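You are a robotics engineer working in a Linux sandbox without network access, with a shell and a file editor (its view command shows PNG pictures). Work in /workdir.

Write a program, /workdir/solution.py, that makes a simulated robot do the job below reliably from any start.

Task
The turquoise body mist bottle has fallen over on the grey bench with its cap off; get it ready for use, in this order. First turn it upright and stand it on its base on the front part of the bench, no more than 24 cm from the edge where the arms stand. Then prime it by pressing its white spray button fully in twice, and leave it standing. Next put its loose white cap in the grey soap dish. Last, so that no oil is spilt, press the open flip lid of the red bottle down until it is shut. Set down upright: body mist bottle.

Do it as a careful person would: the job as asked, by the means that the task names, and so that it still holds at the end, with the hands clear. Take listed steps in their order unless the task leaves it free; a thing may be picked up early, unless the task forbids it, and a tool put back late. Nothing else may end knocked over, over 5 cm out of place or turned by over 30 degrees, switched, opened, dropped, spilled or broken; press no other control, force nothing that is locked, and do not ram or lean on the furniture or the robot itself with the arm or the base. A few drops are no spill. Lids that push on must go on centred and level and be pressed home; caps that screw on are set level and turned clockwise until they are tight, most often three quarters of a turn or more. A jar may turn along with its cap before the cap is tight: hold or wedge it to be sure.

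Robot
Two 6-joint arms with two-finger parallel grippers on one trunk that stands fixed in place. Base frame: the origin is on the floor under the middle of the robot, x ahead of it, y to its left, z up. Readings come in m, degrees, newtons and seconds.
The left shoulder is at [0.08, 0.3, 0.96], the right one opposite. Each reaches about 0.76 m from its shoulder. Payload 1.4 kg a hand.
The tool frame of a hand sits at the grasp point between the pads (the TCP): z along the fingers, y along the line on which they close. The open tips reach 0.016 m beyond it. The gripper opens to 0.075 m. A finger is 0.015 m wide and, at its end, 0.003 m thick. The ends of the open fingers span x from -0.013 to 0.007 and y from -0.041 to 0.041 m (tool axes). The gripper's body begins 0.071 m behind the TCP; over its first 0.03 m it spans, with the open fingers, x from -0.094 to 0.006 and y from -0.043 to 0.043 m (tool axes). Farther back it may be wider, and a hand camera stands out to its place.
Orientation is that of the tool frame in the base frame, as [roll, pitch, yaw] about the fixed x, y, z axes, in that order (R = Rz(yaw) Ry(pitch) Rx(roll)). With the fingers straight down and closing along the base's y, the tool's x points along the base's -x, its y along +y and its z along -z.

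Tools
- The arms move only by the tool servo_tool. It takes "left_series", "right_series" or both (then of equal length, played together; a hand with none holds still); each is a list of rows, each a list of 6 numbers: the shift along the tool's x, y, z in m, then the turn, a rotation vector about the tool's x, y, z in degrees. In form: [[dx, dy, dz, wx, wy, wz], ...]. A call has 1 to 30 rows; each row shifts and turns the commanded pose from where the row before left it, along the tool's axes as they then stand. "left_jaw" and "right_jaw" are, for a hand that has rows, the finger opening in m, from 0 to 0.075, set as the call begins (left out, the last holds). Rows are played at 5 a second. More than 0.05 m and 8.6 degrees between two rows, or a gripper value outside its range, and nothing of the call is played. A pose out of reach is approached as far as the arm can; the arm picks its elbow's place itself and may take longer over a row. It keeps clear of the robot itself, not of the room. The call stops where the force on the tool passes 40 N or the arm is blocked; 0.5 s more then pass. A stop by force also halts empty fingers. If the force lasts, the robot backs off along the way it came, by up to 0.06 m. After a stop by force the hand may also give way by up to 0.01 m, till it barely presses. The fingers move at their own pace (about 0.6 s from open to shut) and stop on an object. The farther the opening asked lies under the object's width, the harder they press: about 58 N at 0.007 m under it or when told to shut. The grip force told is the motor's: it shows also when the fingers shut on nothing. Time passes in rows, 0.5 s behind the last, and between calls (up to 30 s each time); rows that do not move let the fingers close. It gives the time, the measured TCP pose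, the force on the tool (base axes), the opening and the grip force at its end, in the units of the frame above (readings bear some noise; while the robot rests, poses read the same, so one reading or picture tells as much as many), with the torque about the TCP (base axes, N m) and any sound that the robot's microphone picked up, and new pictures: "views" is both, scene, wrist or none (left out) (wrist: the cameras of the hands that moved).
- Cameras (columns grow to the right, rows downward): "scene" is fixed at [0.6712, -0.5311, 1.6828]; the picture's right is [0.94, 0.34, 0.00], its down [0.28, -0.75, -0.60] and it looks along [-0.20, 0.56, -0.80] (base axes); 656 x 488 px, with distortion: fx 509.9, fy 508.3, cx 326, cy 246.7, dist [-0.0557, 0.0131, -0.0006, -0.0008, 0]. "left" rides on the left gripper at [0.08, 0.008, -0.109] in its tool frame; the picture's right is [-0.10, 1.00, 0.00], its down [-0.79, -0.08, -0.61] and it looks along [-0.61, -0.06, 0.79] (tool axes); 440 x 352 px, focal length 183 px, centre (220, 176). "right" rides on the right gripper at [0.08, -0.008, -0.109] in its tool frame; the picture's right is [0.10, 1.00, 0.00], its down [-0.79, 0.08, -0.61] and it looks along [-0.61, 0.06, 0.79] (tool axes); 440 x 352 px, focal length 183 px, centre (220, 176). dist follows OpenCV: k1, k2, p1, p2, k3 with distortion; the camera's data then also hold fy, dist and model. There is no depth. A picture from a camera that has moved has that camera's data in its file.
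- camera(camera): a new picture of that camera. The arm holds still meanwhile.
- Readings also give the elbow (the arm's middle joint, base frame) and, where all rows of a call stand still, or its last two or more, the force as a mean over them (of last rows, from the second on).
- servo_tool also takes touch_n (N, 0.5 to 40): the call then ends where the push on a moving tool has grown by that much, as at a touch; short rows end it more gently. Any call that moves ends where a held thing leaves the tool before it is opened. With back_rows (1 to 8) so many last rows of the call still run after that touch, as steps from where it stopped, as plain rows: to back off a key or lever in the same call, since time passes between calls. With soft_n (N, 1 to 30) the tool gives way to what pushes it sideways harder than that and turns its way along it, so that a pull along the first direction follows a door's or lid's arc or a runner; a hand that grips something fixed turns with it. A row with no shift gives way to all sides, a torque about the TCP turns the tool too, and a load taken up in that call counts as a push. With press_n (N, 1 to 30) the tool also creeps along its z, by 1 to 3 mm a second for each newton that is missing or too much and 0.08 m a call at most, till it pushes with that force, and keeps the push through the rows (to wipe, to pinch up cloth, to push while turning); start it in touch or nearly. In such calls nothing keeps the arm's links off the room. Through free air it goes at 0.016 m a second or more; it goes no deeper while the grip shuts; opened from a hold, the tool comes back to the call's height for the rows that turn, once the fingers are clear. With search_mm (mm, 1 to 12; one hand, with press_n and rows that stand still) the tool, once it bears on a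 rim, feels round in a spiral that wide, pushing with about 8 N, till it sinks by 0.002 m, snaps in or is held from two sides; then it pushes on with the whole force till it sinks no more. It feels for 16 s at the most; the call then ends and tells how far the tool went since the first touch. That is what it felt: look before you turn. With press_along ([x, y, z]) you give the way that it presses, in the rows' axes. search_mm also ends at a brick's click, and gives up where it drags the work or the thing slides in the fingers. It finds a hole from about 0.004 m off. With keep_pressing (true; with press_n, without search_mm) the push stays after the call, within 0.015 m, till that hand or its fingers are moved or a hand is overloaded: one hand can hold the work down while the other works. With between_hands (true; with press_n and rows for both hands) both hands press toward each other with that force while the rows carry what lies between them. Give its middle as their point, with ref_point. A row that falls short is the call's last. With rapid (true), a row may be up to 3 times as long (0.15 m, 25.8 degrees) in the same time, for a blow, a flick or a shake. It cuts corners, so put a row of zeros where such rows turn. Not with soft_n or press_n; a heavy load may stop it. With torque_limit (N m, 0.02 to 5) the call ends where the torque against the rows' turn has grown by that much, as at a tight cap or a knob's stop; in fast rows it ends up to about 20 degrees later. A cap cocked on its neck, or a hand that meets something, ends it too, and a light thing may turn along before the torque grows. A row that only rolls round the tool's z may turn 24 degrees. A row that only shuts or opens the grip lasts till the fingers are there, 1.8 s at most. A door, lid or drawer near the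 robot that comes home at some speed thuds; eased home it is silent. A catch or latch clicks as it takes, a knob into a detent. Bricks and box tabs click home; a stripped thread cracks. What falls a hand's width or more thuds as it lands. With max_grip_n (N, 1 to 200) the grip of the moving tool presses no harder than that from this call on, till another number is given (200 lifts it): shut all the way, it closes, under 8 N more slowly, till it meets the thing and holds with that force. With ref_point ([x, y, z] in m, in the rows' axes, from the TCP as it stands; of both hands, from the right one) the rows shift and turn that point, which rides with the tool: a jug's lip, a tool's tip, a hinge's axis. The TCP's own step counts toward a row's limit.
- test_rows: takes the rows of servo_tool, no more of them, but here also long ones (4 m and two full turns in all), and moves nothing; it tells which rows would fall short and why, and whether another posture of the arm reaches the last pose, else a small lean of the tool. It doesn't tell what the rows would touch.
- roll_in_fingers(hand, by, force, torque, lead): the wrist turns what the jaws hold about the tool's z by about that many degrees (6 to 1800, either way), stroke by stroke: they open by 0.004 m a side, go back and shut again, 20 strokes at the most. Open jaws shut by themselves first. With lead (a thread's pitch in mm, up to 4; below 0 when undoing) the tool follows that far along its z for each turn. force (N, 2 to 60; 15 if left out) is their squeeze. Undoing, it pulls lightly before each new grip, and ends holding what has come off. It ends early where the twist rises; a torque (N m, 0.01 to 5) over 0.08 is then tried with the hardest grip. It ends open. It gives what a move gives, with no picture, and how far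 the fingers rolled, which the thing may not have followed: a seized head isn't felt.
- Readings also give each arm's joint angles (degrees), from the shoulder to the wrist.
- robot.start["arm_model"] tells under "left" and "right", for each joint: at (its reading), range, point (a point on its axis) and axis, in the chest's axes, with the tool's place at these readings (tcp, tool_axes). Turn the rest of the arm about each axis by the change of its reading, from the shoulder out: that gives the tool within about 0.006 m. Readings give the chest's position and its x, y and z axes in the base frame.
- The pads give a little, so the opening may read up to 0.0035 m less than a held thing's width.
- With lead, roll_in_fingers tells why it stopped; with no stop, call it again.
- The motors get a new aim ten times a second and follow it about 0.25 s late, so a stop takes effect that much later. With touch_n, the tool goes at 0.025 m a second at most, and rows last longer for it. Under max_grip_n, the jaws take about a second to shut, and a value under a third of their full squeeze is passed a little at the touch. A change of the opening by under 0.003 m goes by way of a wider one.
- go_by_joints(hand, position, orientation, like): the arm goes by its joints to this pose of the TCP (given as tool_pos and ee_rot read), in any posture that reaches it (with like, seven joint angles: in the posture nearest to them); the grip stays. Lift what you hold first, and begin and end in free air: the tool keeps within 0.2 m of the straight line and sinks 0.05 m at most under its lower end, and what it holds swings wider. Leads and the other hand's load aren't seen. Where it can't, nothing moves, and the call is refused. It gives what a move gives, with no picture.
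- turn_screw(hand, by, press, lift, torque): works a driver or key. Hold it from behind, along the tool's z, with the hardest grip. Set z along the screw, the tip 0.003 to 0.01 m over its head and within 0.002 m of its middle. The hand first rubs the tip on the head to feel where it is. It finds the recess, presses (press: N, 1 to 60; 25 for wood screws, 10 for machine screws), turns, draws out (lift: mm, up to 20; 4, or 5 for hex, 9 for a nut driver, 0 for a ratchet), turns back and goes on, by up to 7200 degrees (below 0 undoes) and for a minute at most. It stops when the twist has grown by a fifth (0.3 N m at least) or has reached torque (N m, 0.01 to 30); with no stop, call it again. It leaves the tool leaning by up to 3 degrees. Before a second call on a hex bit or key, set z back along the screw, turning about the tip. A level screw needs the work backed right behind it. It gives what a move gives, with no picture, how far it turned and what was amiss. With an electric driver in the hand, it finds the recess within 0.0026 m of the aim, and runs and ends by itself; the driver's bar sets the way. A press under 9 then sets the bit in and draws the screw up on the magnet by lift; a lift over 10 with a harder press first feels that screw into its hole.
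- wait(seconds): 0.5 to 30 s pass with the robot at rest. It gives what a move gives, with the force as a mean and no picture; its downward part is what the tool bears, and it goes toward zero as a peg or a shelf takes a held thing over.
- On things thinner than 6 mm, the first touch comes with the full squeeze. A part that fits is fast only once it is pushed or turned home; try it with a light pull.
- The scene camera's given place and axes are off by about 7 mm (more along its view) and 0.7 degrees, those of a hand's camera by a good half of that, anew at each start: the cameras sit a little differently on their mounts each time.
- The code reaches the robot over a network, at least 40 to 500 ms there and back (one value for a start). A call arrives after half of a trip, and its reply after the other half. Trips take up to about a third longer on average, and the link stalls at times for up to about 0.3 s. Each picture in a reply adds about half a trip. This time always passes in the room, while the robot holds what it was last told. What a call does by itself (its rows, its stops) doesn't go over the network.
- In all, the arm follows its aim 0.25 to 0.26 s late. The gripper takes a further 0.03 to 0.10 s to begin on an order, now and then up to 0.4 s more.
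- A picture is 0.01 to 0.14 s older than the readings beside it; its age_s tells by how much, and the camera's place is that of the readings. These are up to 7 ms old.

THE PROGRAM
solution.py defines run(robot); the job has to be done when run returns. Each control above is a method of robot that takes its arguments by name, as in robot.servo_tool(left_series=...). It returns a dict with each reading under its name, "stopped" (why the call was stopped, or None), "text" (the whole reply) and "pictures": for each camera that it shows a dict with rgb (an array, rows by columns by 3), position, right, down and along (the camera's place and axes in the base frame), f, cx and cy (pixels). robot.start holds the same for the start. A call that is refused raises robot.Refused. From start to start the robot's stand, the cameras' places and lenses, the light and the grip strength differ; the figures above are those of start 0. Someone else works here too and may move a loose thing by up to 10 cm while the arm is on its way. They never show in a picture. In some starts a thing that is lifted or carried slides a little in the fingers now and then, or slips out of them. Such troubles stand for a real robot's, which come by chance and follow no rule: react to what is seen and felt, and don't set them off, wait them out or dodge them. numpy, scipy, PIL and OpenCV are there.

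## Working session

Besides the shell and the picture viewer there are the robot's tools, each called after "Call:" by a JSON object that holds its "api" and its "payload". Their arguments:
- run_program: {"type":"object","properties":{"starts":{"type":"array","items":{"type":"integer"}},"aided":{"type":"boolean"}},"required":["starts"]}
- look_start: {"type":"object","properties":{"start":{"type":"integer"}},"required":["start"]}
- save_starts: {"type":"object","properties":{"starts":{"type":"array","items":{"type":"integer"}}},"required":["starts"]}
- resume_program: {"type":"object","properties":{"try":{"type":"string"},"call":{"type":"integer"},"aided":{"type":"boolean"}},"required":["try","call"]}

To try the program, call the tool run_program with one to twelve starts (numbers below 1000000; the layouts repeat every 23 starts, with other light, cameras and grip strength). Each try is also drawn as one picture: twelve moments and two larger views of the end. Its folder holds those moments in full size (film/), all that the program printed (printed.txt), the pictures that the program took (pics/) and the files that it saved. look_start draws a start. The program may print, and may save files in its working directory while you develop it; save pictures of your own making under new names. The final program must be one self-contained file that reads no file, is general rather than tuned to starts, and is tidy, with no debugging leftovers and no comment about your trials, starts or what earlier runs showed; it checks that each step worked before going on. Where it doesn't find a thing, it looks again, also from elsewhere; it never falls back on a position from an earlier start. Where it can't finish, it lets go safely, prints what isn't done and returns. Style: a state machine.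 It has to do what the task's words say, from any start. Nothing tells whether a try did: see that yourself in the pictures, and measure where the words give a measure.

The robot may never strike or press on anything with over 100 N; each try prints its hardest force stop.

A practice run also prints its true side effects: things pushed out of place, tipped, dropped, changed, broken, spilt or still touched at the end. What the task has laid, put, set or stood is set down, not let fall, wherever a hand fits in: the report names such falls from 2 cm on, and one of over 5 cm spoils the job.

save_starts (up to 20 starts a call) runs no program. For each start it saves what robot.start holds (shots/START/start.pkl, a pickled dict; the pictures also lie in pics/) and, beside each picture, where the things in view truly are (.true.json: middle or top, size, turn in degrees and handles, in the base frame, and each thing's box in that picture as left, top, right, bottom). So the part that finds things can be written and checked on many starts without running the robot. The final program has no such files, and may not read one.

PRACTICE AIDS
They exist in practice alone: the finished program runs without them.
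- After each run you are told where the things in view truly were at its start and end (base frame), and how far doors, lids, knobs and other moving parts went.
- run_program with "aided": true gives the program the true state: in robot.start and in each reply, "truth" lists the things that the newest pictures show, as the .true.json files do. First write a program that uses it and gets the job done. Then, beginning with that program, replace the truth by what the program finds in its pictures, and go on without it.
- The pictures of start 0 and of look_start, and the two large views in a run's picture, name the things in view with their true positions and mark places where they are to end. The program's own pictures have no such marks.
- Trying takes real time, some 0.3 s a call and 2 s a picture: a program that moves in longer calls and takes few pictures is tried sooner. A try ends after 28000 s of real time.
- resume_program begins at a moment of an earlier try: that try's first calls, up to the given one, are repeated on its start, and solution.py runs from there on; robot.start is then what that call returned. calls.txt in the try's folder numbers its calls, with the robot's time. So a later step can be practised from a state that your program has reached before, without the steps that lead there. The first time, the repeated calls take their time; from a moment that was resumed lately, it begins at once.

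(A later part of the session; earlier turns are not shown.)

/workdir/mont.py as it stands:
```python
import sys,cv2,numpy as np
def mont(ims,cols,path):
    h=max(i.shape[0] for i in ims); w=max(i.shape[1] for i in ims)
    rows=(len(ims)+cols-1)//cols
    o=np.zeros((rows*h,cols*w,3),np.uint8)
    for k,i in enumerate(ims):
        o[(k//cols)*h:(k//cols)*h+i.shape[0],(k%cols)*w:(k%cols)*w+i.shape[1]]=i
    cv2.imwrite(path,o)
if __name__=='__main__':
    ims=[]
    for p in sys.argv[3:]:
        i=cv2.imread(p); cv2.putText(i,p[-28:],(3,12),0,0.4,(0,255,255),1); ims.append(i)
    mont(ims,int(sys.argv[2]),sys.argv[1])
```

View /workdir/tmp/m2.png

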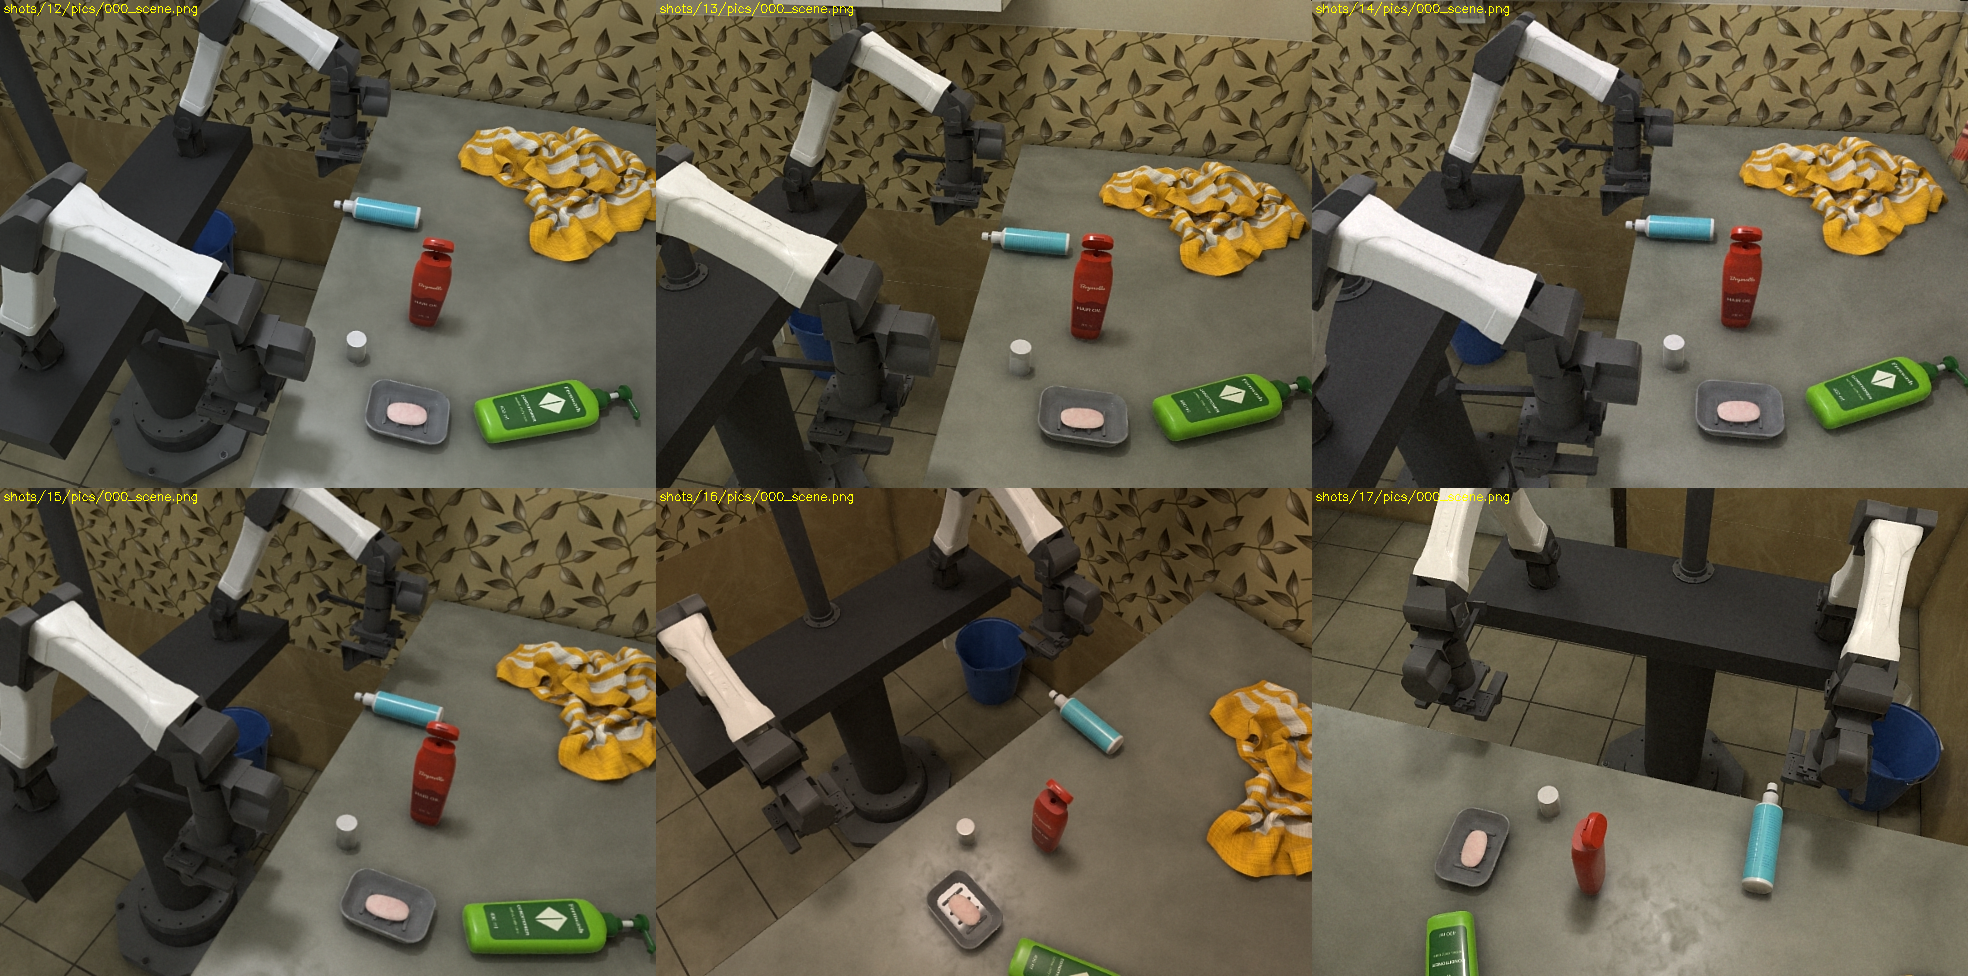

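View /workdir/tmp/m3.png

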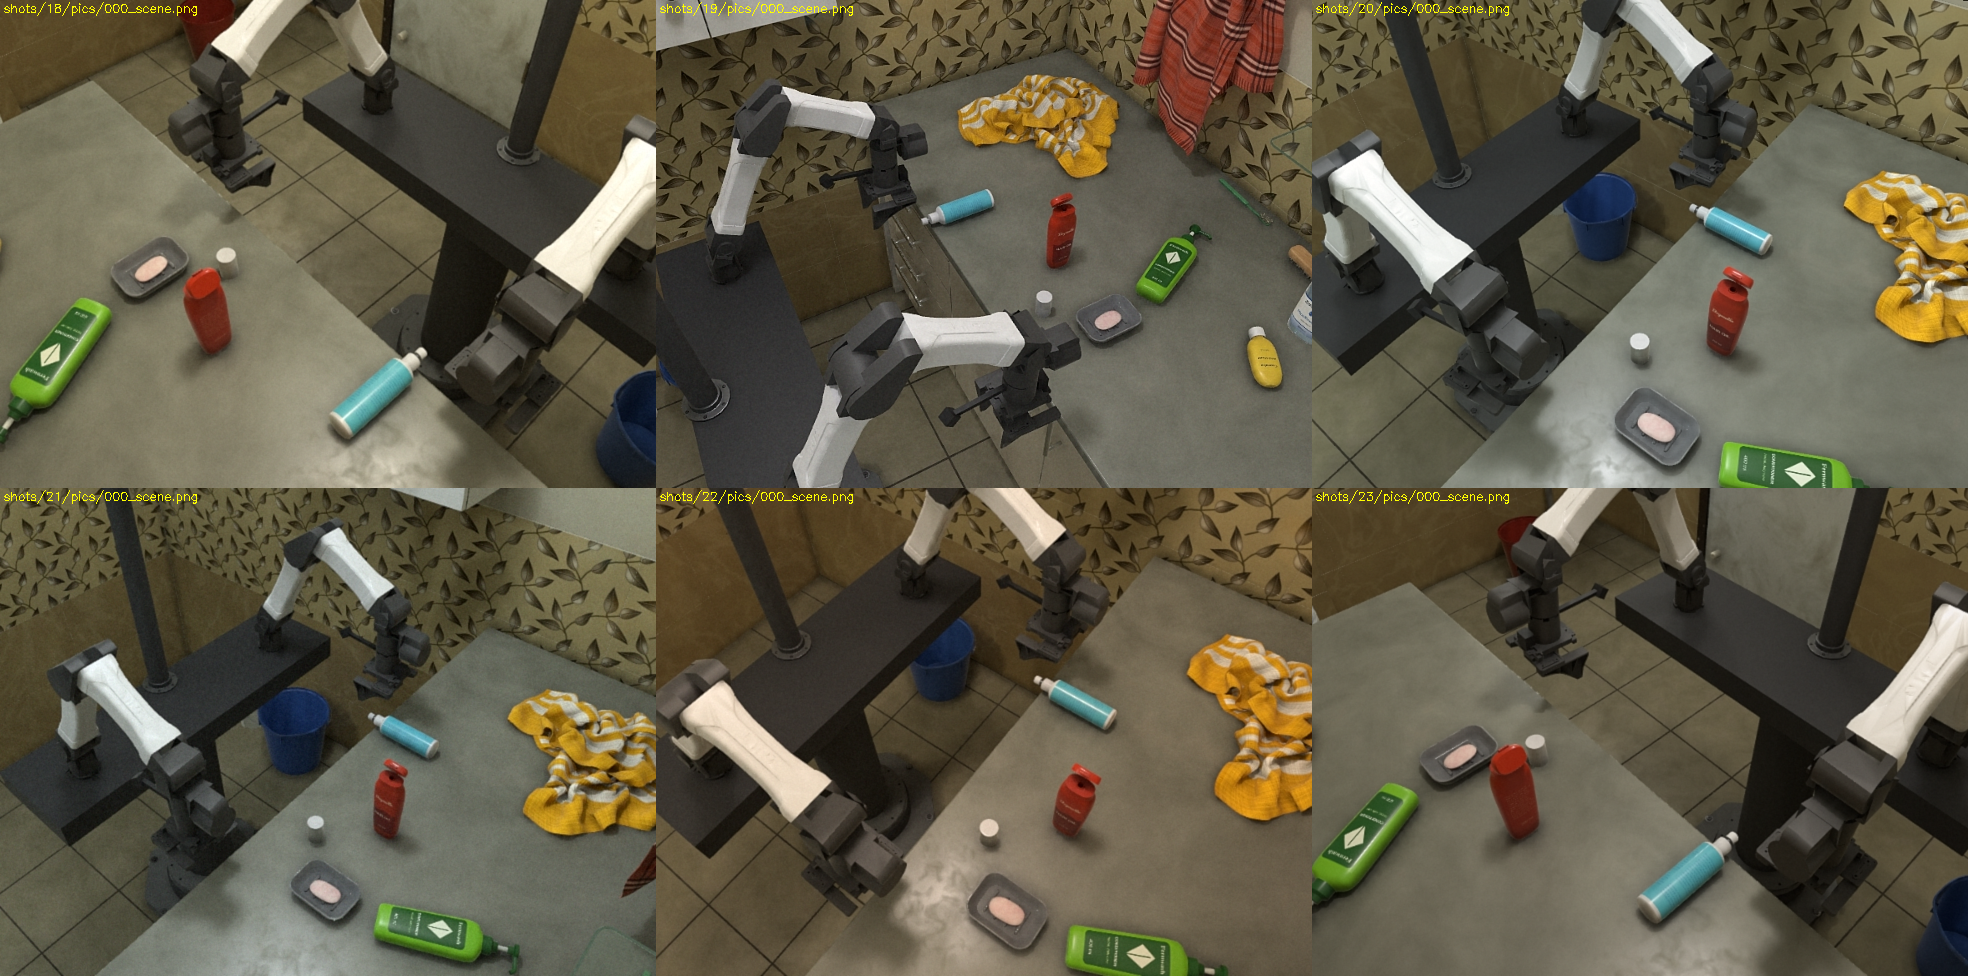

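```bash
cd /workdir; cat > crops.py <<'E'
import json,pickle,cv2,numpy as np
from mont import mont
ims=[]
for s in [1,3,5,6,8,11]:
    T={t['name']:t for t in json.load(open(f'shots/{s}/pics/000_scene.true.json'))['things']}
    im=cv2.imread(f'shots/{s}/pics/000_scene.png')
    im=cv2.copyMakeBorder(im,100,100,100,100,0)
    for n,r in [('body mist bottle',65),('hair oil flip lid',35),('soap dish',55),('spray cap',25)]:
        b=T[n]['box']; cx,cy=(b[0]+b[2])//2+100,(b[1]+b[3])//2+100
        ims.append(cv2.resize(im[cy-r:cy+r,cx-r:cx+r],(320,320),interpolation=cv2.INTER_CUBIC))
ims=[ims[j*4+i] for i in range(4) for j in range(6)]
mont(ims,6,'tmp/c.png')
for s in range(40):
    st=pickle.load(open(f'shots/{s}/start.pkl','rb')); p=st['pictures']['scene']
    print(s,p['position'],p['along'],p['f'],p['rgb'].shape,st['pictures']['left']['f'],st['left_tool_pos'])
E
python3 crops.py
```

```text
0 [ 0.6712 -0.5311  1.6828] [-0.204   0.5596 -0.8033] 509.9 (488, 656, 3) 183.4 [0.3971, 0.2995, 0.8853]
1 [ 0.955  -0.5975  1.5225] [-0.4565  0.6503 -0.6072] 584.8 (488, 656, 3) 183.4 [0.3975, 0.3008, 0.887]
2 [ 0.6241 -0.6973  1.4984] [-0.1517  0.7988 -0.5822] 536.1 (488, 656, 3) 183.4 [0.3978, 0.3026, 0.8853]
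3 [ 0.9557 -0.3249  1.6966] [-0.4936  0.3376 -0.8015] 513.2 (488, 656, 3) 183.4 [0.399, 0.3033, 0.8849]
4 [ 0.7938 -0.6394  1.5764] [-0.2808  0.6965 -0.6603] 561.1 (488, 656, 3) 183.4 [0.3958, 0.3017, 0.8927]
5 [1.0203 0.2375 1.6827] [-0.5956 -0.2485 -0.7639] 619.3 (488, 656, 3) 183.4 [0.3976, 0.3005, 0.8852]
6 [1.0867 0.2837 1.6   ] [-0.665  -0.3411 -0.6644] 619.3 (488, 656, 3) 183.4 [0.3979, 0.3006, 0.8857]
7 [ 0.8503 -0.4926  1.6961] [-0.3446  0.531  -0.7742] 545.1 (488, 656, 3) 183.4 [0.3988, 0.2997, 0.887]
8 [ 0.6604 -0.6582  1.5467] [-0.1924  0.742  -0.6421] 545.3 (488, 656, 3) 183.4 [0.399, 0.3029, 0.8857]
9 [ 0.7402 -0.4571  1.7233] [-0.2897  0.4721 -0.8326] 506.4 (488, 656, 3) 183.4 [0.3984, 0.3009, 0.8863]
10 [ 0.7497 -0.6596  1.5657] [-0.2325  0.7242 -0.6492] 558.3 (488, 656, 3) 183.4 [0.3968, 0.3001, 0.8852]
11 [ 0.5323 -0.6309  1.6027] [-0.0367  0.7208 -0.6922] 542.4 (488, 656, 3) 183.4 [0.394, 0.302, 0.8915]
12 [ 0.6424 -0.6189  1.6045] [-0.1707  0.6655 -0.7266] 517.6 (488, 656, 3) 183.4 [0.3968, 0.3018, 0.8854]
13 [ 0.6677 -0.7213  1.4957] [-0.1389  0.8129 -0.5655] 547.5 (488, 656, 3) 183.4 [0.3975, 0.2995, 0.8856]
14 [ 0.5865 -0.6813  1.5245] [-0.1045  0.7825 -0.6139] 538.7 (488, 656, 3) 183.4 [0.3977, 0.3008, 0.8849]
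15 [ 0.7549 -0.6462  1.525 ] [-0.3069  0.6957 -0.6495] 529.9 (488, 656, 3) 183.4 [0.3978, 0.2975, 0.8867]
16 [ 0.9352 -0.3265  1.7597] [-0.4146  0.363  -0.8345] 533.2 (488, 656, 3) 183.4 [0.4005, 0.3005, 0.8898]
17 [0.9862 0.1354 1.7418] [-0.556  -0.1379 -0.8197] 619.3 (488, 656, 3) 183.4 [0.3965, 0.3008, 0.885]
18 [0.8576 0.414  1.7032] [-0.4132 -0.4489 -0.7923] 606.6 (488, 656, 3) 183.4 [0.3969, 0.3021, 0.8856]
19 [ 0.1336 -0.7534  1.8914] [ 0.3193  0.5951 -0.7375] 619.3 (488, 656, 3) 183.4 [0.3997, 0.2996, 0.8854]
20 [ 0.8466 -0.483   1.6598] [-0.3966  0.5298 -0.7497] 541.3 (488, 656, 3) 183.4 [0.3939, 0.2997, 0.8874]
21 [ 1.065  -0.6693  1.8668] [-0.4539  0.5415 -0.7077] 619.3 (488, 656, 3) 183.4 [0.3979, 0.2995, 0.8871]
22 [ 0.767  -0.4045  1.7488] [-0.3169  0.4476 -0.8362] 533.5 (488, 656, 3) 183.4 [0.3965, 0.2999, 0.8851]
23 [0.8875 0.4563 1.6539] [-0.449  -0.5011 -0.7398] 598.6 (488, 656, 3) 183.4 [0.3975, 0.3018, 0.8866]
24 [ 0.4341 -0.6978  1.5283] [ 0.1598  0.7989 -0.5798] 565.0 (488, 656, 3) 183.4 [0.3981, 0.2974, 0.8859]
25 [ 0.8813 -0.368   1.7149] [-0.4225  0.4119 -0.8074] 525.8 (488, 656, 3) 183.4 [0.3976, 0.3014, 0.8863]
26 [ 0.5463 -0.6076  1.6327] [-0.0538  0.6603 -0.7491] 519.8 (488, 656, 3) 183.4 [0.3985, 0.3002, 0.8851]
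27 [ 0.9748 -0.3347  1.7368] [-0.4513  0.372  -0.8111] 532.5 (488, 656, 3) 183.4 [0.3973, 0.2993, 0.8973]
28 [ 0.9533 -0.3852  1.6568] [-0.494   0.4339 -0.7535] 533.5 (488, 656, 3) 183.4 [0.3973, 0.2972, 0.8867]
29 [ 0.808  -0.5894  1.572 ] [-0.3669  0.6215 -0.6922] 526.7 (488, 656, 3) 183.4 [0.3976, 0.3025, 0.8853]
30 [ 0.2054 -0.8248  1.8576] [ 0.2702  0.6494 -0.7108] 619.3 (488, 656, 3) 183.4 [0.3983, 0.3014, 0.8854]
31 [ 1.0277 -0.4242  1.5605] [-0.5736  0.4823 -0.6621] 548.5 (488, 656, 3) 183.4 [0.3991, 0.3021, 0.8855]
32 [0.9588 0.349  1.6754] [-0.5217 -0.3911 -0.7582] 613.8 (488, 656, 3) 183.4 [0.3976, 0.2995, 0.8853]
33 [ 0.4517 -0.7211  1.4918] [ 0.1431  0.8291 -0.5405] 558.3 (488, 656, 3) 183.4 [0.3968, 0.2998, 0.885]
34 [ 0.295  -0.6965  1.994 ] [ 0.1639  0.5537 -0.8164] 619.3 (488, 656, 3) 183.4 [0.3936, 0.302, 0.8905]
35 [ 0.8584 -0.5427  1.5876] [-0.4213  0.5706 -0.705 ] 526.3 (488, 656, 3) 183.4 [0.3969, 0.2994, 0.8852]
36 [ 0.6409 -0.5476  1.7089] [-0.1056  0.6066 -0.788 ] 543.4 (488, 656, 3) 183.4 [0.3972, 0.2968, 0.8868]
37 [ 0.8499 -0.4068  1.7085] [-0.3955  0.4509 -0.8002] 530.2 (488, 656, 3) 183.4 [0.3978, 0.2996, 0.8851]
38 [ 0.7884 -0.4503  1.7114] [-0.3426  0.4632 -0.8174] 511.1 (488, 656, 3) 183.4 [0.3983, 0.303, 0.8854]
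39 [ 0.3573 -0.5413  1.6852] [ 0.2234  0.6311 -0.7429] 597.1 (488, 656, 3) 183.4 [0.4007, 0.2991, 0.893]
```

View /workdir/tmp/c.png

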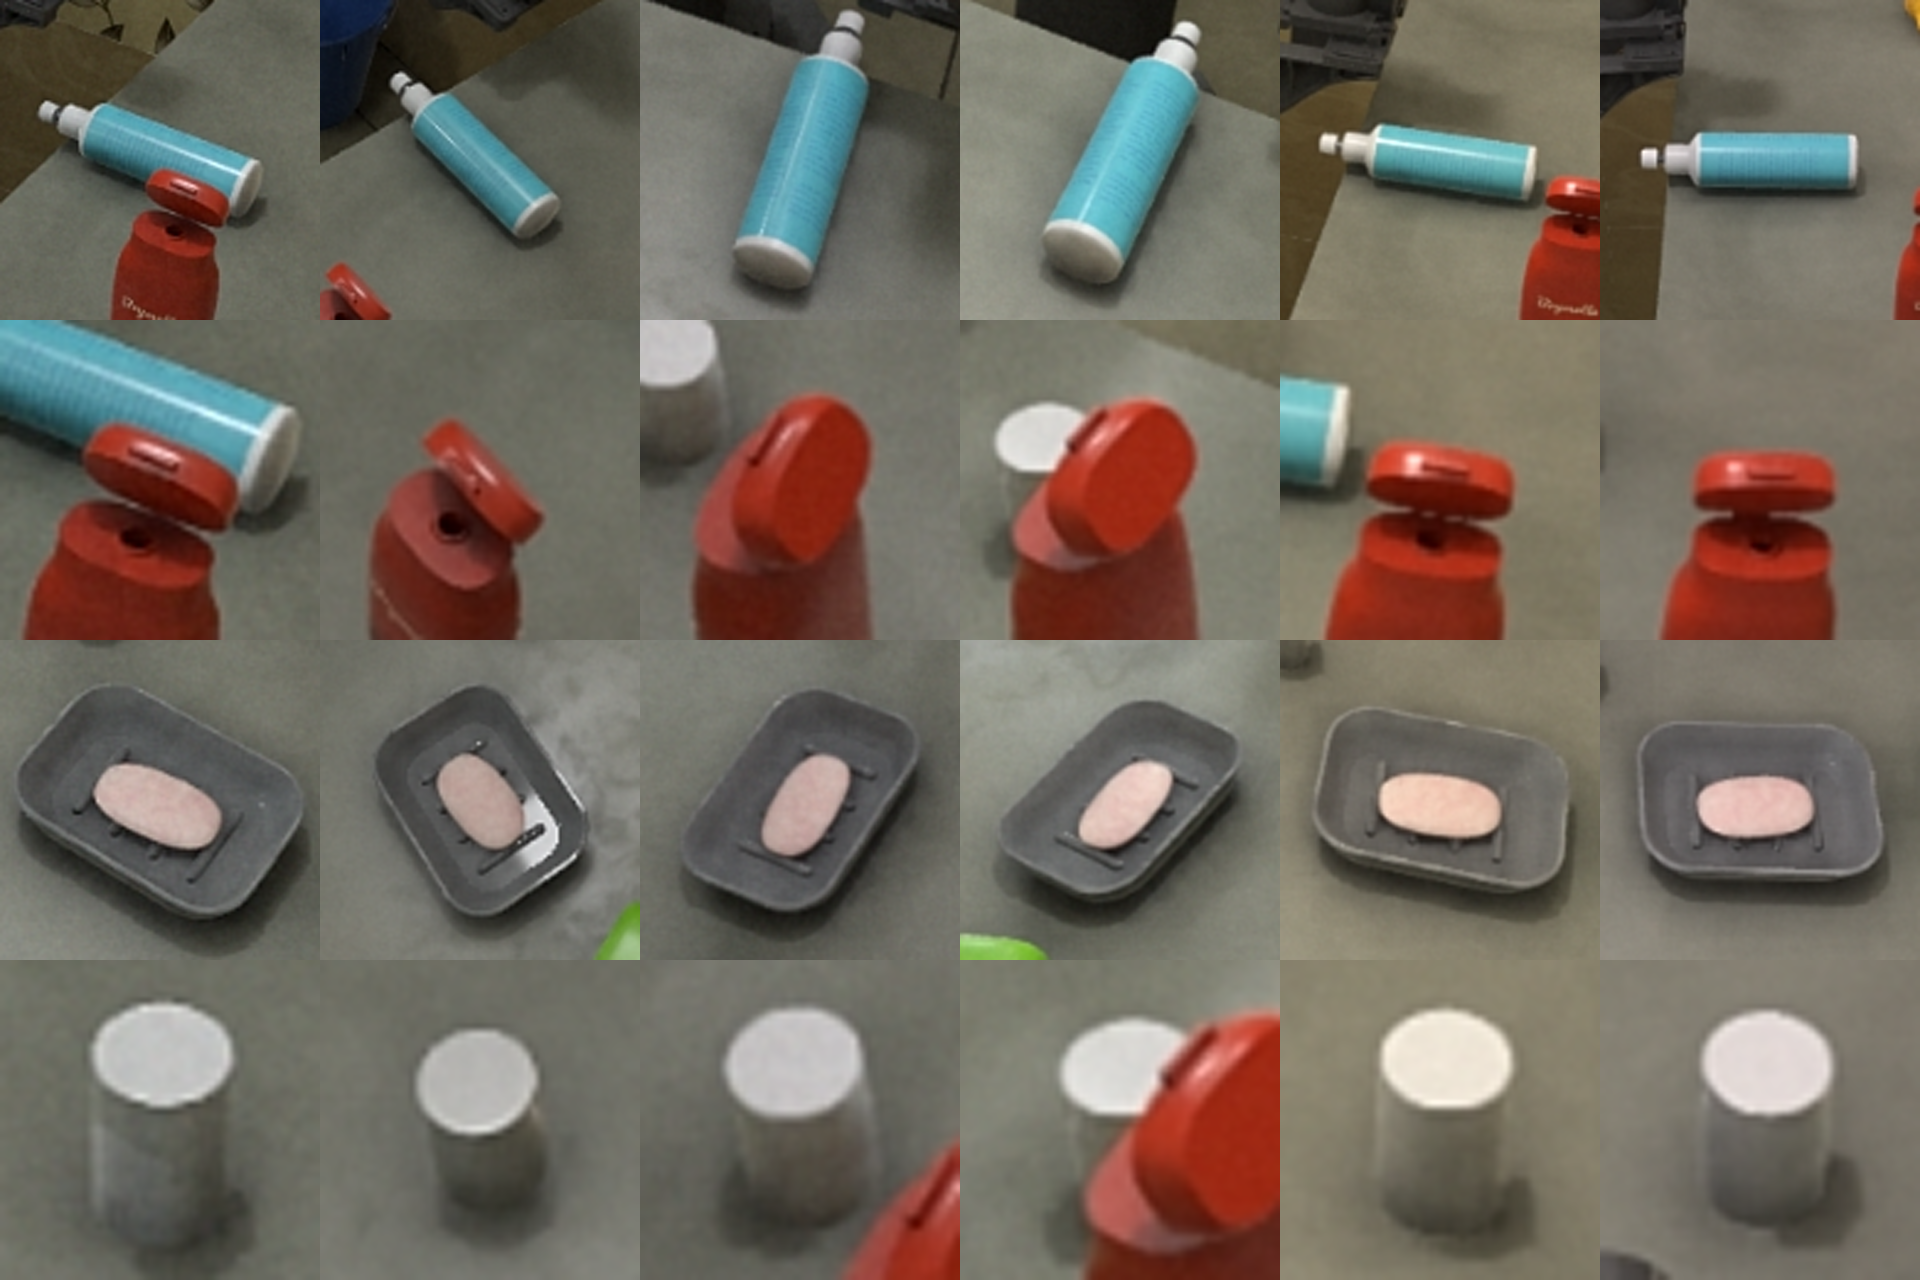

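```bash
mkdir -p /workdir/dev; cd /workdir/dev; cat > kin.py <<'E'
import numpy as np
from scipy.spatial.transform import Rotation
from scipy.optimize import least_squares

def rot(v):
    return Rotation.from_rotvec(v).as_matrix()
def rotvec(R):
    return Rotation.from_matrix(R).as_rotvec()
def unit(v):
    v=np.asarray(v,float); return v/np.linalg.norm(v)
UP=np.array([0,0,1.])
def tool_axes(azimuth, tilt, roll=0.0):
    """Fingers tilted from straight down toward the azimuth, then rolled about themselves (degrees)."""
    return Rotation.from_euler('ZYZ',[azimuth,180-tilt,roll],degrees=True).as_matrix()

class Kin:
    USED=[0,1,3,4,5,6]
    def __init__(self,start,side):
        m=start['arm_model'][side]
        C=np.array(start['chest axes'],float).T; c=np.array(start['chest position'])
        u=self.USED
        self.at=np.radians(m['at'])[u]
        self.axis=np.array([unit(C@m['axis'][i]) for i in u])
        self.point=np.array(m['point'])[u]@C.T+c
        self.lo,self.hi=np.radians(m['range'])[u].T
        self.tcp=C@m['tcp']+c
        self.R=Rotation.from_matrix(C@np.array(m['tool_axes']).T).as_matrix()
    def fk(self,q):
        R=np.eye(3); t=np.zeros(3); A=[];P=[]
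        for a,p,T in zip(self.axis,self.point,rot(self.axis*(q-self.at)[:,None])):
            A.append(R@a);P.append(R@p+t)
            t=t+R@(p-T@p); R=R@T
        pos=R@self.tcp+t; A=np.array(A); P=np.array(P)
        J=np.vstack([np.cross(A,pos-P).T,A.T])
        return pos,R@self.R,J,P
    def ik(self,p,R,q):
        q=np.array(q,float)
        for _ in range(60):
            pos,Rq,J,_p=self.fk(q)
            e=np.r_[p-pos,0.2*rotvec(R@Rq.T)]
            if np.linalg.norm(e)<2e-5: break
            J[3:]*=0.2
            d=J.T@np.linalg.solve(J@J.T+1e-4*np.eye(6),e)
            q=np.clip(q+d*min(1,0.4/np.abs(d).max()),self.lo,self.hi)
        return q,np.linalg.norm(e)
E
cat > k1.py <<'E'
from kin import *
import pickle
np.set_printoptions(precision=1,suppress=True,linewidth=160)
st=pickle.load(open('../shots/0/start.pkl','rb'))
L=Kin(st,'left');Rr=Kin(st,'right')
print(tool_axes(0,0), L.R)
def t(K,n,p,R):
    q,e=K.ik(np.array(p),R,K.at); print(n,np.degrees(q),'err %.4f'%e)
for th in (30,40,50,60):
    for p in ([.53,.18,.872],[.58,.23,.872],[.68,.23,.872]): t(L,f'grasp {th} {p}',p,tool_axes(0,th))
for th in (40,50):
  for az in (-130,-110,-90,-70):
    for p in ([.55,.15,.95],[.6,.2,.95],[.6,.1,.95]): 
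        K=L;q0=K.at.copy();q0[5]=np.radians(80);
        R=tool_axes(az,90-th,180)
        best=min((K.ik(np.array(p),R,np.r_[K.at[:5],s]) for s in (-1.4,1.4)),key=lambda a:a[1])
        print('place',th,az,p,np.degrees(best[0]),'%.4f'%best[1])
E
python3 k1.py
```

```text
[[-1.  0.  0.]
 [ 0.  1.  0.]
 [-0.  0. -1.]] [[-1.  0.  0.]
 [ 0.  1.  0.]
 [-0.  0. -1.]]
grasp 30 [0.53, 0.18, 0.872] [15.8 33.5 88.2 29.3 97.8 13.7] err 0.0000
grasp 30 [0.58, 0.23, 0.872] [ 8.4 42.1 73.9 34.2 94.2  7.3] err 0.0000
grasp 30 [0.68, 0.23, 0.872] [ 6.9 80.6  2.  66.2 93.4  6. ] err 0.0224
grasp 40 [0.53, 0.18, 0.872] [ 16.8  27.3 102.2  11.8 100.7  13. ] err 0.0000
grasp 40 [0.58, 0.23, 0.872] [ 8.9 34.7 90.5 15.1 95.7  6.8] err 0.0000
grasp 40 [0.68, 0.23, 0.872] [ 7.3 61.4 42.8 36.  94.7  5.6] err 0.0000
grasp 50 [0.53, 0.18, 0.872] [ 17.9  23.4 114.2  -6.2 103.6  11.8] err 0.0000
grasp 50 [0.58, 0.23, 0.872] [  9.4  30.2 104.   -3.7  97.2   6.1] err 0.0000
grasp 50 [0.68, 0.23, 0.872] [ 7.7 51.1 67.7 11.5 95.9  4.9] err 0.0000
grasp 60 [0.53, 0.18, 0.872] [ 19.   22.4 124.4 -25.4 106.4   9.8] err 0.0000
grasp 60 [0.58, 0.23, 0.872] [ 10.   28.6 114.9 -23.1  98.6   5. ] err 0.0000
grasp 60 [0.68, 0.23, 0.872] [ 8.  46.7 83.  -9.5 96.9  4. ] err 0.0000
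place 40 -130 [0.55, 0.15, 0.95] [ 2.6 79.5  2.2 88.  50.6 46.2] 0.1376
place 40 -130 [0.6, 0.2, 0.95] [-2.4 80.2  2.  88.  52.5 43. ] 0.1538
place 40 -130 [0.6, 0.1, 0.95] [ 6.7 81.3  2.  88.  47.5 53.5] 0.1337
place 40 -110 [0.55, 0.15, 0.95] [ 0.3 80.3  2.1 88.  43.1 64.6] 0.0777
place 40 -110 [0.6, 0.2, 0.95] [-4.7 81.   2.  88.  44.4 61.3] 0.1000
place 40 -110 [0.6, 0.1, 0.95] [ 5.1 81.6  2.  88.  41.1 74.4] 0.0738
place 40 -90 [0.55, 0.15, 0.95] [-0.7 56.1 50.  74.7 40.  89. ] 0.0000
place 40 -90 [0.6, 0.2, 0.95] [-5.9 80.8  2.  88.  40.1 83.6] 0.0304
place 40 -90 [0.6, 0.1, 0.95] [ 4.7 80.8  2.  88.  40.2 98.8] 0.0139
place 40 -70 [0.55, 0.15, 0.95] [  0.5  34.9  88.6  33.9  44.1 118. ] 0.0077
place 40 -70 [0.6, 0.2, 0.95] [ -5.4  48.8  64.   50.5  42.1 112. ] 0.0000
place 40 -70 [0.6, 0.1, 0.95] [  6.2  45.8  70.7  35.7  46.6 118. ] 0.0338
place 50 -130 [0.55, 0.15, 0.95] [ 3.9 76.3  4.6 88.  57.4 50.7] 0.1138
place 50 -130 [0.6, 0.2, 0.95] [-1.2 78.1  2.  88.  59.1 47. ] 0.1315
place 50 -130 [0.6, 0.1, 0.95] [ 8.  79.   2.  88.  55.2 57.4] 0.1169
place 50 -110 [0.55, 0.15, 0.95] [ 1.8 76.4  4.6 88.  51.8 69.2] 0.0641
place 50 -110 [0.6, 0.2, 0.95] [-3.3 78.4  2.  88.  52.7 65.5] 0.0870
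place 50 -110 [0.6, 0.1, 0.95] [ 6.5 78.4  3.5 88.  50.5 77.5] 0.0681
place 50 -90 [0.55, 0.15, 0.95] [ 1.1 55.3 45.5 78.3 50.  91.4] 0.0000
place 50 -90 [0.6, 0.2, 0.95] [-4.3 78.   2.  88.  49.9 86.4] 0.0319
place 50 -90 [0.6, 0.1, 0.95] [ 6.3 78.1  2.  88.  50.2 99.7] 0.0187
place 50 -70 [0.55, 0.15, 0.95] [  2.3  35.6  80.7  46.   53.5 118. ] 0.0006
place 50 -70 [0.6, 0.2, 0.95] [ -3.7  50.6  54.7  61.6  51.9 110.8] 0.0000
place 50 -70 [0.6, 0.1, 0.95] [  7.8  48.6  59.   51.   55.3 118. ] 0.0234
```

```bash
cd /workdir/dev; cat > exp_base.py <<'E'
import pickle, time
np.set_printoptions(precision=4,suppress=True,linewidth=160)
LOG=[]
class A:
    def __init__(s,robot,side):
        s.robot=robot;s.side=side;s.K=Kin(robot.start,side) if 'arm_model' in robot.start else None
        s.r=robot.start; s.p,s.R=s.meas()
    def meas(s):
        return np.array(s.r[s.side+'_tool_pos']),Rotation.from_euler('xyz',s.r[s.side+'_ee_rot'],degrees=True).as_matrix()
    def rows(s,p,R,step=0.03,ang=6,n=None):
        w=rotvec(s.R.T@R); n=n or max(1,int(np.ceil(max(np.linalg.norm(p-s.p)/step,np.degrees(np.linalg.norm(w))/ang))))
        out=[];Rc=s.R
        for i in range(n):
            out.append([float(x) for x in np.r_[Rc.T@(p-s.p)/n,np.degrees(w)/n]]); Rc=Rc@rot(w/n)
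        return out
    def go(s,p,R=None,tag='',jaw=None,step=0.03,ang=6,still=0,n=None,**kw):
        p=np.array(p,float); R=s.R if R is None else R
        rows=s.rows(p,R,step,ang,n)+[[0.]*6]*still
        if jaw is not None: kw[s.side+'_jaw']=jaw
        while rows:
            k=dict(kw)
            if len(rows)>30: k.pop('views',None)
            s.r=s.robot.servo_tool(**{s.side+'_series':rows[:30]},**k); rows=rows[30:]
        s.p,s.R=p,R
        s.report(tag)
        return s.r
    def report(s,tag):
        mp,mR=s.meas()
        print(tag,'t=%.1f'%s.r['t'],'pos',mp,'dp(mm)',np.round((mp-s.p)*1000,1),'dR',np.round(np.degrees(rotvec(mR@s.R.T)),1),'F',s.r[s.side+'_contact_force'],'gap',s.r[s.side+'_finger_gap'],s.r[s.side+'_grip_force'],'q',s.r[s.side+'_joint angles'],s.r['stopped'] or '')
        LOG.append((tag,s.side,s.p,s.R,dict(s.r)))
def save():
    pickle.dump(LOG,open('log.pkl','wb'))
def truth(r):
    T=r['truth']
    if isinstance(T,dict):
        if 'things' in T: T=T['things']
        else: T=[t for v in T.values() for t in (v['things'] if isinstance(v,dict) else v)]
    return {t['name']:t for t in T}
E
cat > e1.py <<'E'
def run(robot):
    print(str(robot.start['truth'])[:1500])
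    L=A(robot,'left');R=A(robot,'right')
    T=truth(robot.start); b=np.array(T['body mist bottle']['centre'])
    L.go(L.p+[0,0,.1],tag='up')
    print(L.r['text']); print(L.r.keys())
    for i in range(3): L.go(L.p,tag='zero')
    L.go(L.p+[0,0,.002],tag='+2z')
    L.go(L.p+[0,0,.002],tag='+2z')
    L.go(L.p+[0,0,.002],tag='+2z')
    L.go(L.p+[0,0,.002],tag='+2z')
    for i in range(3): L.go(L.p+[0,.002,0],tag='+2y')
    for i in range(3): L.go(L.p+[0,-.002,0],tag='-2y')
    for i in range(3): L.go(L.p+[.002,0,0],tag='+2x')
    L.go([b[0]-.08,b[1],1.02],tool_axes(0,10),tag='look',views='both')
    L.go([b[0]-.05,b[1],.98],tool_axes(0,40),tag='look2',views='both')
    L.go([b[0]-.02,b[1],.93],tool_axes(0,40),tag='look3',views='both')
    L.go([b[0]-.02,b[1],1.05],tool_axes(0,40),tag='up')
    L.go([b[0]-.05,b[1],1.1],tool_axes(-20,90),tag='horiz',jaw=0,views='both')
    L.go([.6,0.02,1.1],tool_axes(-28,80),tag='red',jaw=0,views='both')
    L.go([.45,0.25,1.1],tool_axes(0,50),tag='back')
    c=np.array(T['spray cap']['centre'])
    R.go(R.p+[0,0,.12],tag='up')
    R.go(c+[-.08,-.04,.15],tool_axes(15,20),tag='look',views='both')
    R.go(c+[-.02,-.0,.08],tool_axes(15,50),tag='look',views='both')
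    R.go(c+[.08,-.09,.08],tool_axes(5,55),tag='look',views='both')
    save()
E
cat kin.py exp_base.py e1.py > ../solution.py
```

```text
(no output)
```

Call:
{"api": "run_program", "payload": {"starts": [0], "aided": true}}

```text
start 0: the program ran to its end; ended at 35 s after 28 calls; force stops 0; side effects: none; picture: runs/003_start0/film.png
truly, at the start (base frame, m): body mist bottle middle [0.549, 0.18, 0.872], turned -90.0 degrees; bench front top [0.598, -0.05, 0.85], turned -180.0 degrees; body mist spray button middle [0.456, 0.18, 0.872], slid to -0.0 (shut 0.0, open 0.005); spray cap middle [0.57, -0.16, 0.874], turned -180.0 degrees; soap dish middle [0.67, -0.25, 0.862], turned -180.0 degrees; hair oil flip lid middle [0.67, -0.047, 1.031], turned to 60.0 degrees (shut 0.0, open 150.0); soap sliver middle [0.67, -0.25, 0.863], turned -174.0 degrees; hair oil bottle middle [0.67, -0.06, 0.932], turned 0.0 degrees; top bench drawer middle [0.727, 0.452, 0.729], slid to -0.0 (shut 0.0, open 0.475); rolled towel middle [0.619, -0.385, 0.513], turned -87.0 degrees
truly, at the end (base frame, m): body mist bottle middle [0.549, 0.18, 0.872], turned -90.0 degrees; bench front top [0.598, -0.05, 0.85], turned -180.0 degrees; body mist spray button middle [0.456, 0.18, 0.872], slid to -0.0 (shut 0.0, open 0.005); spray cap middle [0.57, -0.16, 0.874], turned -180.0 degrees; soap dish middle [0.67, -0.25, 0.862], turned -180.0 degrees; hair oil flip lid middle [0.67, -0.047, 1.031], turned to 60.0 degrees (shut 0.0, open 150.0); soap sliver middle [0.67, -0.25, 0.863], turned -174.0 degrees; hair oil bottle middle [0.67, -0.06, 0.932], turned 0.0 degrees; conditioner bottle middle [0.876, -0.195, 0.869], turned -65.0 degrees; bottle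 cap middle [0.912, -0.425, 0.865], turned -32.0 degrees; hand cream bottle middle [0.882, -0.473, 0.864], turned -32.0 degrees; conditioner pump middle [1.0, -0.145, 0.869], slid to -0.0 (shut 0.0, open 0.014); mouthwash bottle middle [1.03, -0.46, 0.956], turned -85.0 degrees
truly, parts that move: body mist spray button slides from 0 (shut) to 5 (open) mm: -0 at the start, -0 to -0 on the way, -0 at the end; hair oil flip lid turns from 0 (shut) to 150 (open) degrees: 60 at the start, 60 to 60 on the way, 60 at the end; top bench drawer slides from 0 (shut) to 475 (open) mm: -0 at the start, -0 to -0 on the way, -0 at the end; conditioner pump slides from 0 (shut) to 14 (open) mm: -0 at the start, -0 to -0 on the way, -0 at the end
0.1 q [-0.1, 25.1, 0.0, 71.8, 83.5, 90.3, -0.7] 
-2y t=11.9 pos [0.3966 0.3006 0.9892] dp(mm) [-0.5  1.1 -4.1] dR [ 0.   0.5 -0.1] F [-0.3, 0.9, -1.8] gap 0.0749 0.1 q [0.1, 25.1, 0.0, 71.8, 83.5, 90.3, -0.5] 
+2x t=12.8 pos [0.3979 0.3006 0.9911] dp(mm) [-1.2  1.1 -2.2] dR [ 0.   0.2 -0.1] F [-2.3, 0.8, -2.7] gap 0.0749 0.0 q [0.1, 25.1, 0.0, 71.3, 83.7, 90.3, -0.5] 
+2x t=13.6 pos [0.4    0.3008 0.9944] dp(mm) [-1.1  1.3  1.1] dR [-0.  -0.3 -0.1] F [-3.7, 0.1, -1.7] gap 0.0749 0.1 q [0.1, 25.2, 0.0, 70.3, 84.0, 90.3, -0.5] 
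+2x t=14.4 pos [0.4018 0.3005 0.9947] dp(mm) [-1.3  1.   1.4] dR [-0.  -0.3 -0.1] F [-5.9, -0.6, -2.7] gap 0.0749 0.1 q [0.1, 25.7, 0.0, 69.6, 84.3, 90.3, -0.5] 
look t=16.1 pos [0.4544 0.2044 1.0154] dp(mm) [-14.6  24.4  -4.6] dR [-0.2  1.5 -0.3] F [0.8, 0.8, 0.1] gap 0.0749 0.0 q [13.0, 36.4, 0.0, 47.2, 88.1, 91.7, 12.5] 
look2 t=18.1 pos [0.485  0.205  0.9691] dp(mm) [-14.   25.  -10.9] dR [-0.2  2.3 -0. ] F [7.0, -2.6, 1.2] gap 0.0749 0.1 q [14.8, 12.2, 0.0, 98.6, 32.4, 98.9, 11.9] 
look3 t=19.2 pos [0.5124 0.2033 0.9267] dp(mm) [-16.6  23.3  -3.3] dR [-0.2  1.3 -0.2] F [0.1, -1.2, 1.6] gap 0.0749 0.1 q [14.1, 19.0, 0.0, 100.2, 22.9, 98.6, 11.1] 
up t=20.7 pos [0.5162 0.2023 1.0417] dp(mm) [-12.8  22.3  -8.3] dR [-0.1  1.4 -0.2] F [-5.0, 1.4, -3.0] gap 0.0749 0.1 q [14.1, 19.0, 0.0, 73.9, 49.4, 98.6, 11.0] 
horiz t=23.2 pos [0.4888 0.2035 1.0898] dp(mm) [-10.2  23.5 -10.2] dR [-0.   2.2  0.2] F [4.2, -0.8, 2.3] gap 0.0 42.1 q [8.4, -12.6, 0.0, 133.8, -29.1, 78.6, 0.4] 
red t=25.3 pos [0.5861 0.0459 1.0929] dp(mm) [-13.9  25.9  -7.1] dR [-0.2  1.3 -0.1] F [-7.3, 4.0, -2.8] gap 0.0 42.3 q [24.8, 19.1, 0.0, 90.9, -8.9, 86.6, 0.1] 
back t=28.0 pos [0.4388 0.2731 1.0891] dp(mm) [-11.2  23.1 -10.9] dR [-0.1  2.1 -0.3] F [1.7, -1.6, -0.8] gap 0.0 42.4 q [5.3, -7.3, 0.0, 97.0, 42.5, 93.6, 3.5] 
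up t=29.5 pos [ 0.3952 -0.2974  1.0006] dp(mm) [-1.   0.4 -3.6] dR [ 0.1  0.5 -0. ] F [0.0, 1.1, -1.9] gap 0.0749 0.0 q [0.3, 25.5, 0.0, 68.7, 86.5, 89.6, -0.3] 
look t=31.1 pos [ 0.4873 -0.2018  1.0265] dp(mm) [-2.7 -1.8  2.5] dR [ 0.2  0.4 -0.6] F [-10.4, -2.1, -5.3] gap 0.0749 0.1 q [12.8, 32.4, 0.0, 51.8, 76.2, 89.2, -1.4] 
look t=32.9 pos [ 0.5506 -0.1621  0.9494] dp(mm) [ 0.6 -2.1 -4.6] dR [-0.3  0.8  0. ] F [2.3, 1.5, 1.7] gap 0.0749 0.1 q [15.9, 20.7, 0.0, 98.6, 11.6, 90.7, 0.6] 
look t=34.7 pos [ 0.6484 -0.2494  0.9574] dp(mm) [-1.6  0.6  3.4] dR [ 0.  -0.2 -0.1] F [-5.0, 0.0, 1.0] gap 0.0749 0.1 q [4.9, 34.7, 0.0, 79.6, 10.4, 90.0, 0.0]
```

```bash
cd /workdir/runs/003_start0; ls . pics; head -c 6000 printed.txt | tail -c 4600; python3 ../../mont.py ../../tmp/a.png 4 pics/*left.png pics/*right.png;  python3 ../../mont.py ../../tmp/b.png 3 $(ls pics/*scene.png | sed -n '3,5p;7,9p')
```

```text
.:
calls.txt
film
film.png
log.pkl
pics
printed.txt
solution.py

pics:
000_left.json
000_left.png
000_right.json
000_right.png
000_scene.json
000_scene.png
020_left.json
020_left.png
020_scene.json
020_scene.png
021_left.json
021_left.png
021_scene.json
021_scene.png
022_left.json
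022_left.png
022_scene.json
022_scene.png
024_left.json
024_left.png
024_scene.json
024_scene.png
025_left.json
025_left.png
025_scene.json
025_scene.png
028_right.json
028_right.png
028_scene.json
028_scene.png
029_right.json
029_right.png
029_scene.json
029_scene.png
030_right.json
030_right.png
030_scene.json
030_scene.png
name': 'rolled towel', 'centre': [0.619, -0.385, 0.513], 'size': [0.24, 0.095, 0.086], 'yaw': -87.0,
up t=1.4 pos [0.3963 0.2994 0.9788] dp(mm) [-0.8 -0.1 -6.5] dR [0.  0.9 0. ] F [-4.1, -1.0, -2.7] gap 0.0749 0.1 q [0.3, 25.1, 0.0, 74.2, 81.5, 90.3, -0.3] 
t: 1.4
left_tool_pos: [0.3963, 0.2994, 0.9788]
left_ee_rot: [179.7, -0.8, 179.5]
left_contact_force: [-4.1, -1.0, -2.7]
left_torque: [0.01, -0.06, 0.02]
left_finger_gap: 0.0749
left_grip_force: 0.1
left_joint angles: [0.3, 25.1, 0.0, 74.2, 81.5, 90.3, -0.3]
left_elbow: [0.1919, 0.2989, 1.1989]
right_tool_pos: [0.3962, -0.2976, 0.8842]
right_ee_rot: [179.7, -0.2, -179.4]
right_contact_force: [0.0, 0.2, 0.7]
right_torque: [-0.03, -0.01, -0.01]
right_finger_gap: 0.0749
right_grip_force: 0.0
right_joint angles: [0.3, 26.8, 0.0, 93.4, 60.0, 89.7, -0.3]
right_elbow: [0.1991, -0.299, 1.1962]
left joints allow a turn about the tool's z of: [120.0, -120.0]
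chest position: [0.0, 0.0, 0.96]
chest axes: [[1.0, 0.0, 0.0], [0.0, 1.0, 0.0], [0.0, 0.0, 1.0]]
dict_keys(['stopped', 'text', 't', 'left_tool_pos', 'left_ee_rot', 'left_contact_force', 'left_torque', 'left_finger_gap', 'left_grip_force', 'left_joint angles', 'left_elbow', 'right_tool_pos', 'right_ee_rot', 'right_contact_force', 'right_torque', 'right_finger_gap', 'right_grip_force', 'right_joint angles', 'right_elbow', "left joints allow a turn about the tool's z of", 'chest position', 'chest axes', 'truth', 'pictures'])
zero t=2.2 pos [0.3965 0.2992 0.9792] dp(mm) [-0.6 -0.3 -6.1] dR [0.  0.9 0. ] F [-0.7, -0.7, -2.7] gap 0.0749 0.0 q [0.3, 25.1, 0.0, 74.1, 81.5, 90.3, -0.3] 
zero t=3.0 pos [0.3965 0.2992 0.9793] dp(mm) [-0.6 -0.3 -6. ] dR [0.  0.8 0. ] F [0.7, 0.0, -2.5] gap 0.0749 0.2 q [0.3, 25.1, 0.0, 74.1, 81.5, 90.3, -0.3] 
zero t=3.8 pos [0.3966 0.2992 0.9793] dp(mm) [-0.5 -0.3 -6. ] dR [0.  0.8 0. ] F [0.5, -0.7, -1.7] gap 0.0749 0.1 q [0.3, 25.1, 0.0, 74.1, 81.5, 90.3, -0.3] 
+2z t=4.6 pos [0.3961 0.2988 0.9819] dp(mm) [-1.  -0.7 -5.4] dR [ 0.   0.9 -0.1] F [1.3, -0.2, -1.9] gap 0.0749 0.0 q [0.4, 25.1, 0.0, 73.6, 82.1, 90.3, -0.2] 
+2z t=5.5 pos [0.3964 0.2991 0.9846] dp(mm) [-0.7 -0.4 -4.7] dR [ 0.   0.8 -0.1] F [-2.7, -0.7, -2.7] gap 0.0749 0.1 q [0.3, 25.1, 0.0, 72.8, 82.7, 90.3, -0.3] 
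+2z t=6.3 pos [0.3966 0.2996 0.9864] dp(mm) [-0.5  0.1 -4.9] dR [0.  0.6 0. ] F [-1.1, -0.4, -1.4] gap 0.0749 0.1 q [0.3, 25.1, 0.0, 72.4, 83.0, 90.3, -0.3] 
+2z t=7.1 pos [0.397  0.2989 0.9888] dp(mm) [-0.1 -0.6 -4.5] dR [ 0.   0.5 -0.1] F [-0.8, -1.3, -2.3] gap 0.0749 0.0 q [0.3, 25.1, 0.0, 71.8, 83.4, 90.3, -0.3] 
+2y t=7.9 pos [0.3968 0.3001 0.989 ] dp(mm) [-0.3 -1.4 -4.3] dR [0.  0.5 0. ] F [-0.9, -1.0, -1.9] gap 0.0749 0.1 q [0.2, 25.1, 0.0, 71.8, 83.4, 90.3, -0.4] 
+2y t=8.7 pos [0.3969 0.3024 0.989 ] dp(mm) [-0.2 -1.1 -4.3] dR [0.  0.5 0.1] F [0.4, -0.4, -1.9] gap 0.0749 0.1 q [-0.2, 25.1, 0.0, 71.8, 83.4, 90.3, -0.6] 
+2y t=9.5 pos [0.3969 0.3036 0.9889] dp(mm) [-0.2 -1.9 -4.4] dR [0.  0.5 0.1] F [0.0, -0.1, -0.9] gap 0.0749 0.0 q [-0.4, 25.1, 0.0, 71.8, 83.4, 90.3, -0.8] 
-2y t=10.3 pos [0.3969 0.303  0.9892] dp(mm) [-0.2 -0.5 -4.1] dR [0.  0.5 0. ] F [0.0, 0.3, -1.2] gap 0.0749 0.1 q [-0.3, 25.1, 0.0, 71.8, 83.5, 90.3, -0.8] 
-2y t=11.1 pos [0.3969 0.3018 0.9889] dp(mm) [-0.2  0.3 -4.4] dR [ 0.   0.5 -0.1] F [0.0, 0.0, -1.5] gap 0.0749 0.1 q [-0.1, 25.1, 0.0, 71.8, 83.5, 90.3, -0.7] 
-2y t=11.9 pos [0.3966 0.3006 0.9892] dp(mm) [-0.5  1.1 -4.1] dR [ 0.   0.5 -0.1] F [-0.3, 0.9, -1.8] gap 0.0749 0.1 q [0.1, 25.1, 0.0, 71.8, 83.5, 90.3, -0.5] 
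+2x t=12.8 pos [0.3979 0.3006 0.9911] dp(mm) [-1.2  1.1 -2.2] dR [ 0.   0.2 -0.1] F [-2.3, 0.8, -2.7] gap 0.0749 0.0 q [0.1, 25.1, 0.0, 71.3, 83.7, 90.3, -0.5] 
+2x t=13.6 pos [0.4    0.3008 0.9944] dp(mm) [-1.1  1.3  1.1] dR [-0.  -0.3 -0.1] F [-3.7, 0.1, -1.7] gap 0.0749 0.1 q [0.1, 25.2, 0.0, 70.3, 84.0, 90.3, -0.5] 
+2x t=14.4 pos [0.4018 0.3005 0.9947] dp(mm) [-1.3  1.   1.4] dR [-0.  -0.3 -0.1] F [-5.9, -0.6, -2.7] gap 0.0749 0.1 q [0.1, 25.7, 0.0, 69.6, 84.3, 90.3, -0.5] 
look t=16.1 pos [0.4544 0.2044 1.0154] dp(mm) [-14.6  24.4  -4.6] dR [-0.2  1.5 -0.3] F [0.8, 0.8, 0.1] gap 0.0749 0.0 q [13.0, 36.4, 0.0, 47.2, 88.1, 91.7, 12.5] 
look2 t=18.1 pos [0.485  0.205  0.9691] dp(mm) [-14.   25.  -10.9] dR [-0.2  2.3 -0. ] F [7.0, -2.6, 1.2] gap 0.0749 0.1 q [14.8, 12.2, 0.0, 98.6, 32.4, 98.9, 11.9] 
look3 t=19.2 pos [0.5124 0.2033 0.9267] dp(mm) [-16.6  23.3  -3.3] dR [-0.2  1.3 -0.2] F [0.1, -1.2, 1.6] gap 0.0749 0.1 q [14.1, 19.0, 0.0, 100.2, 22.9, 98.6, 11.1] 
up t=20.7 pos [0.5162 0.2023 1.0417] dp(mm) [-12.8  22.3  -8.3] dR [-0.1  1.4 -0.2] F [-5.0, 1.4, -3.0] gap 0
```

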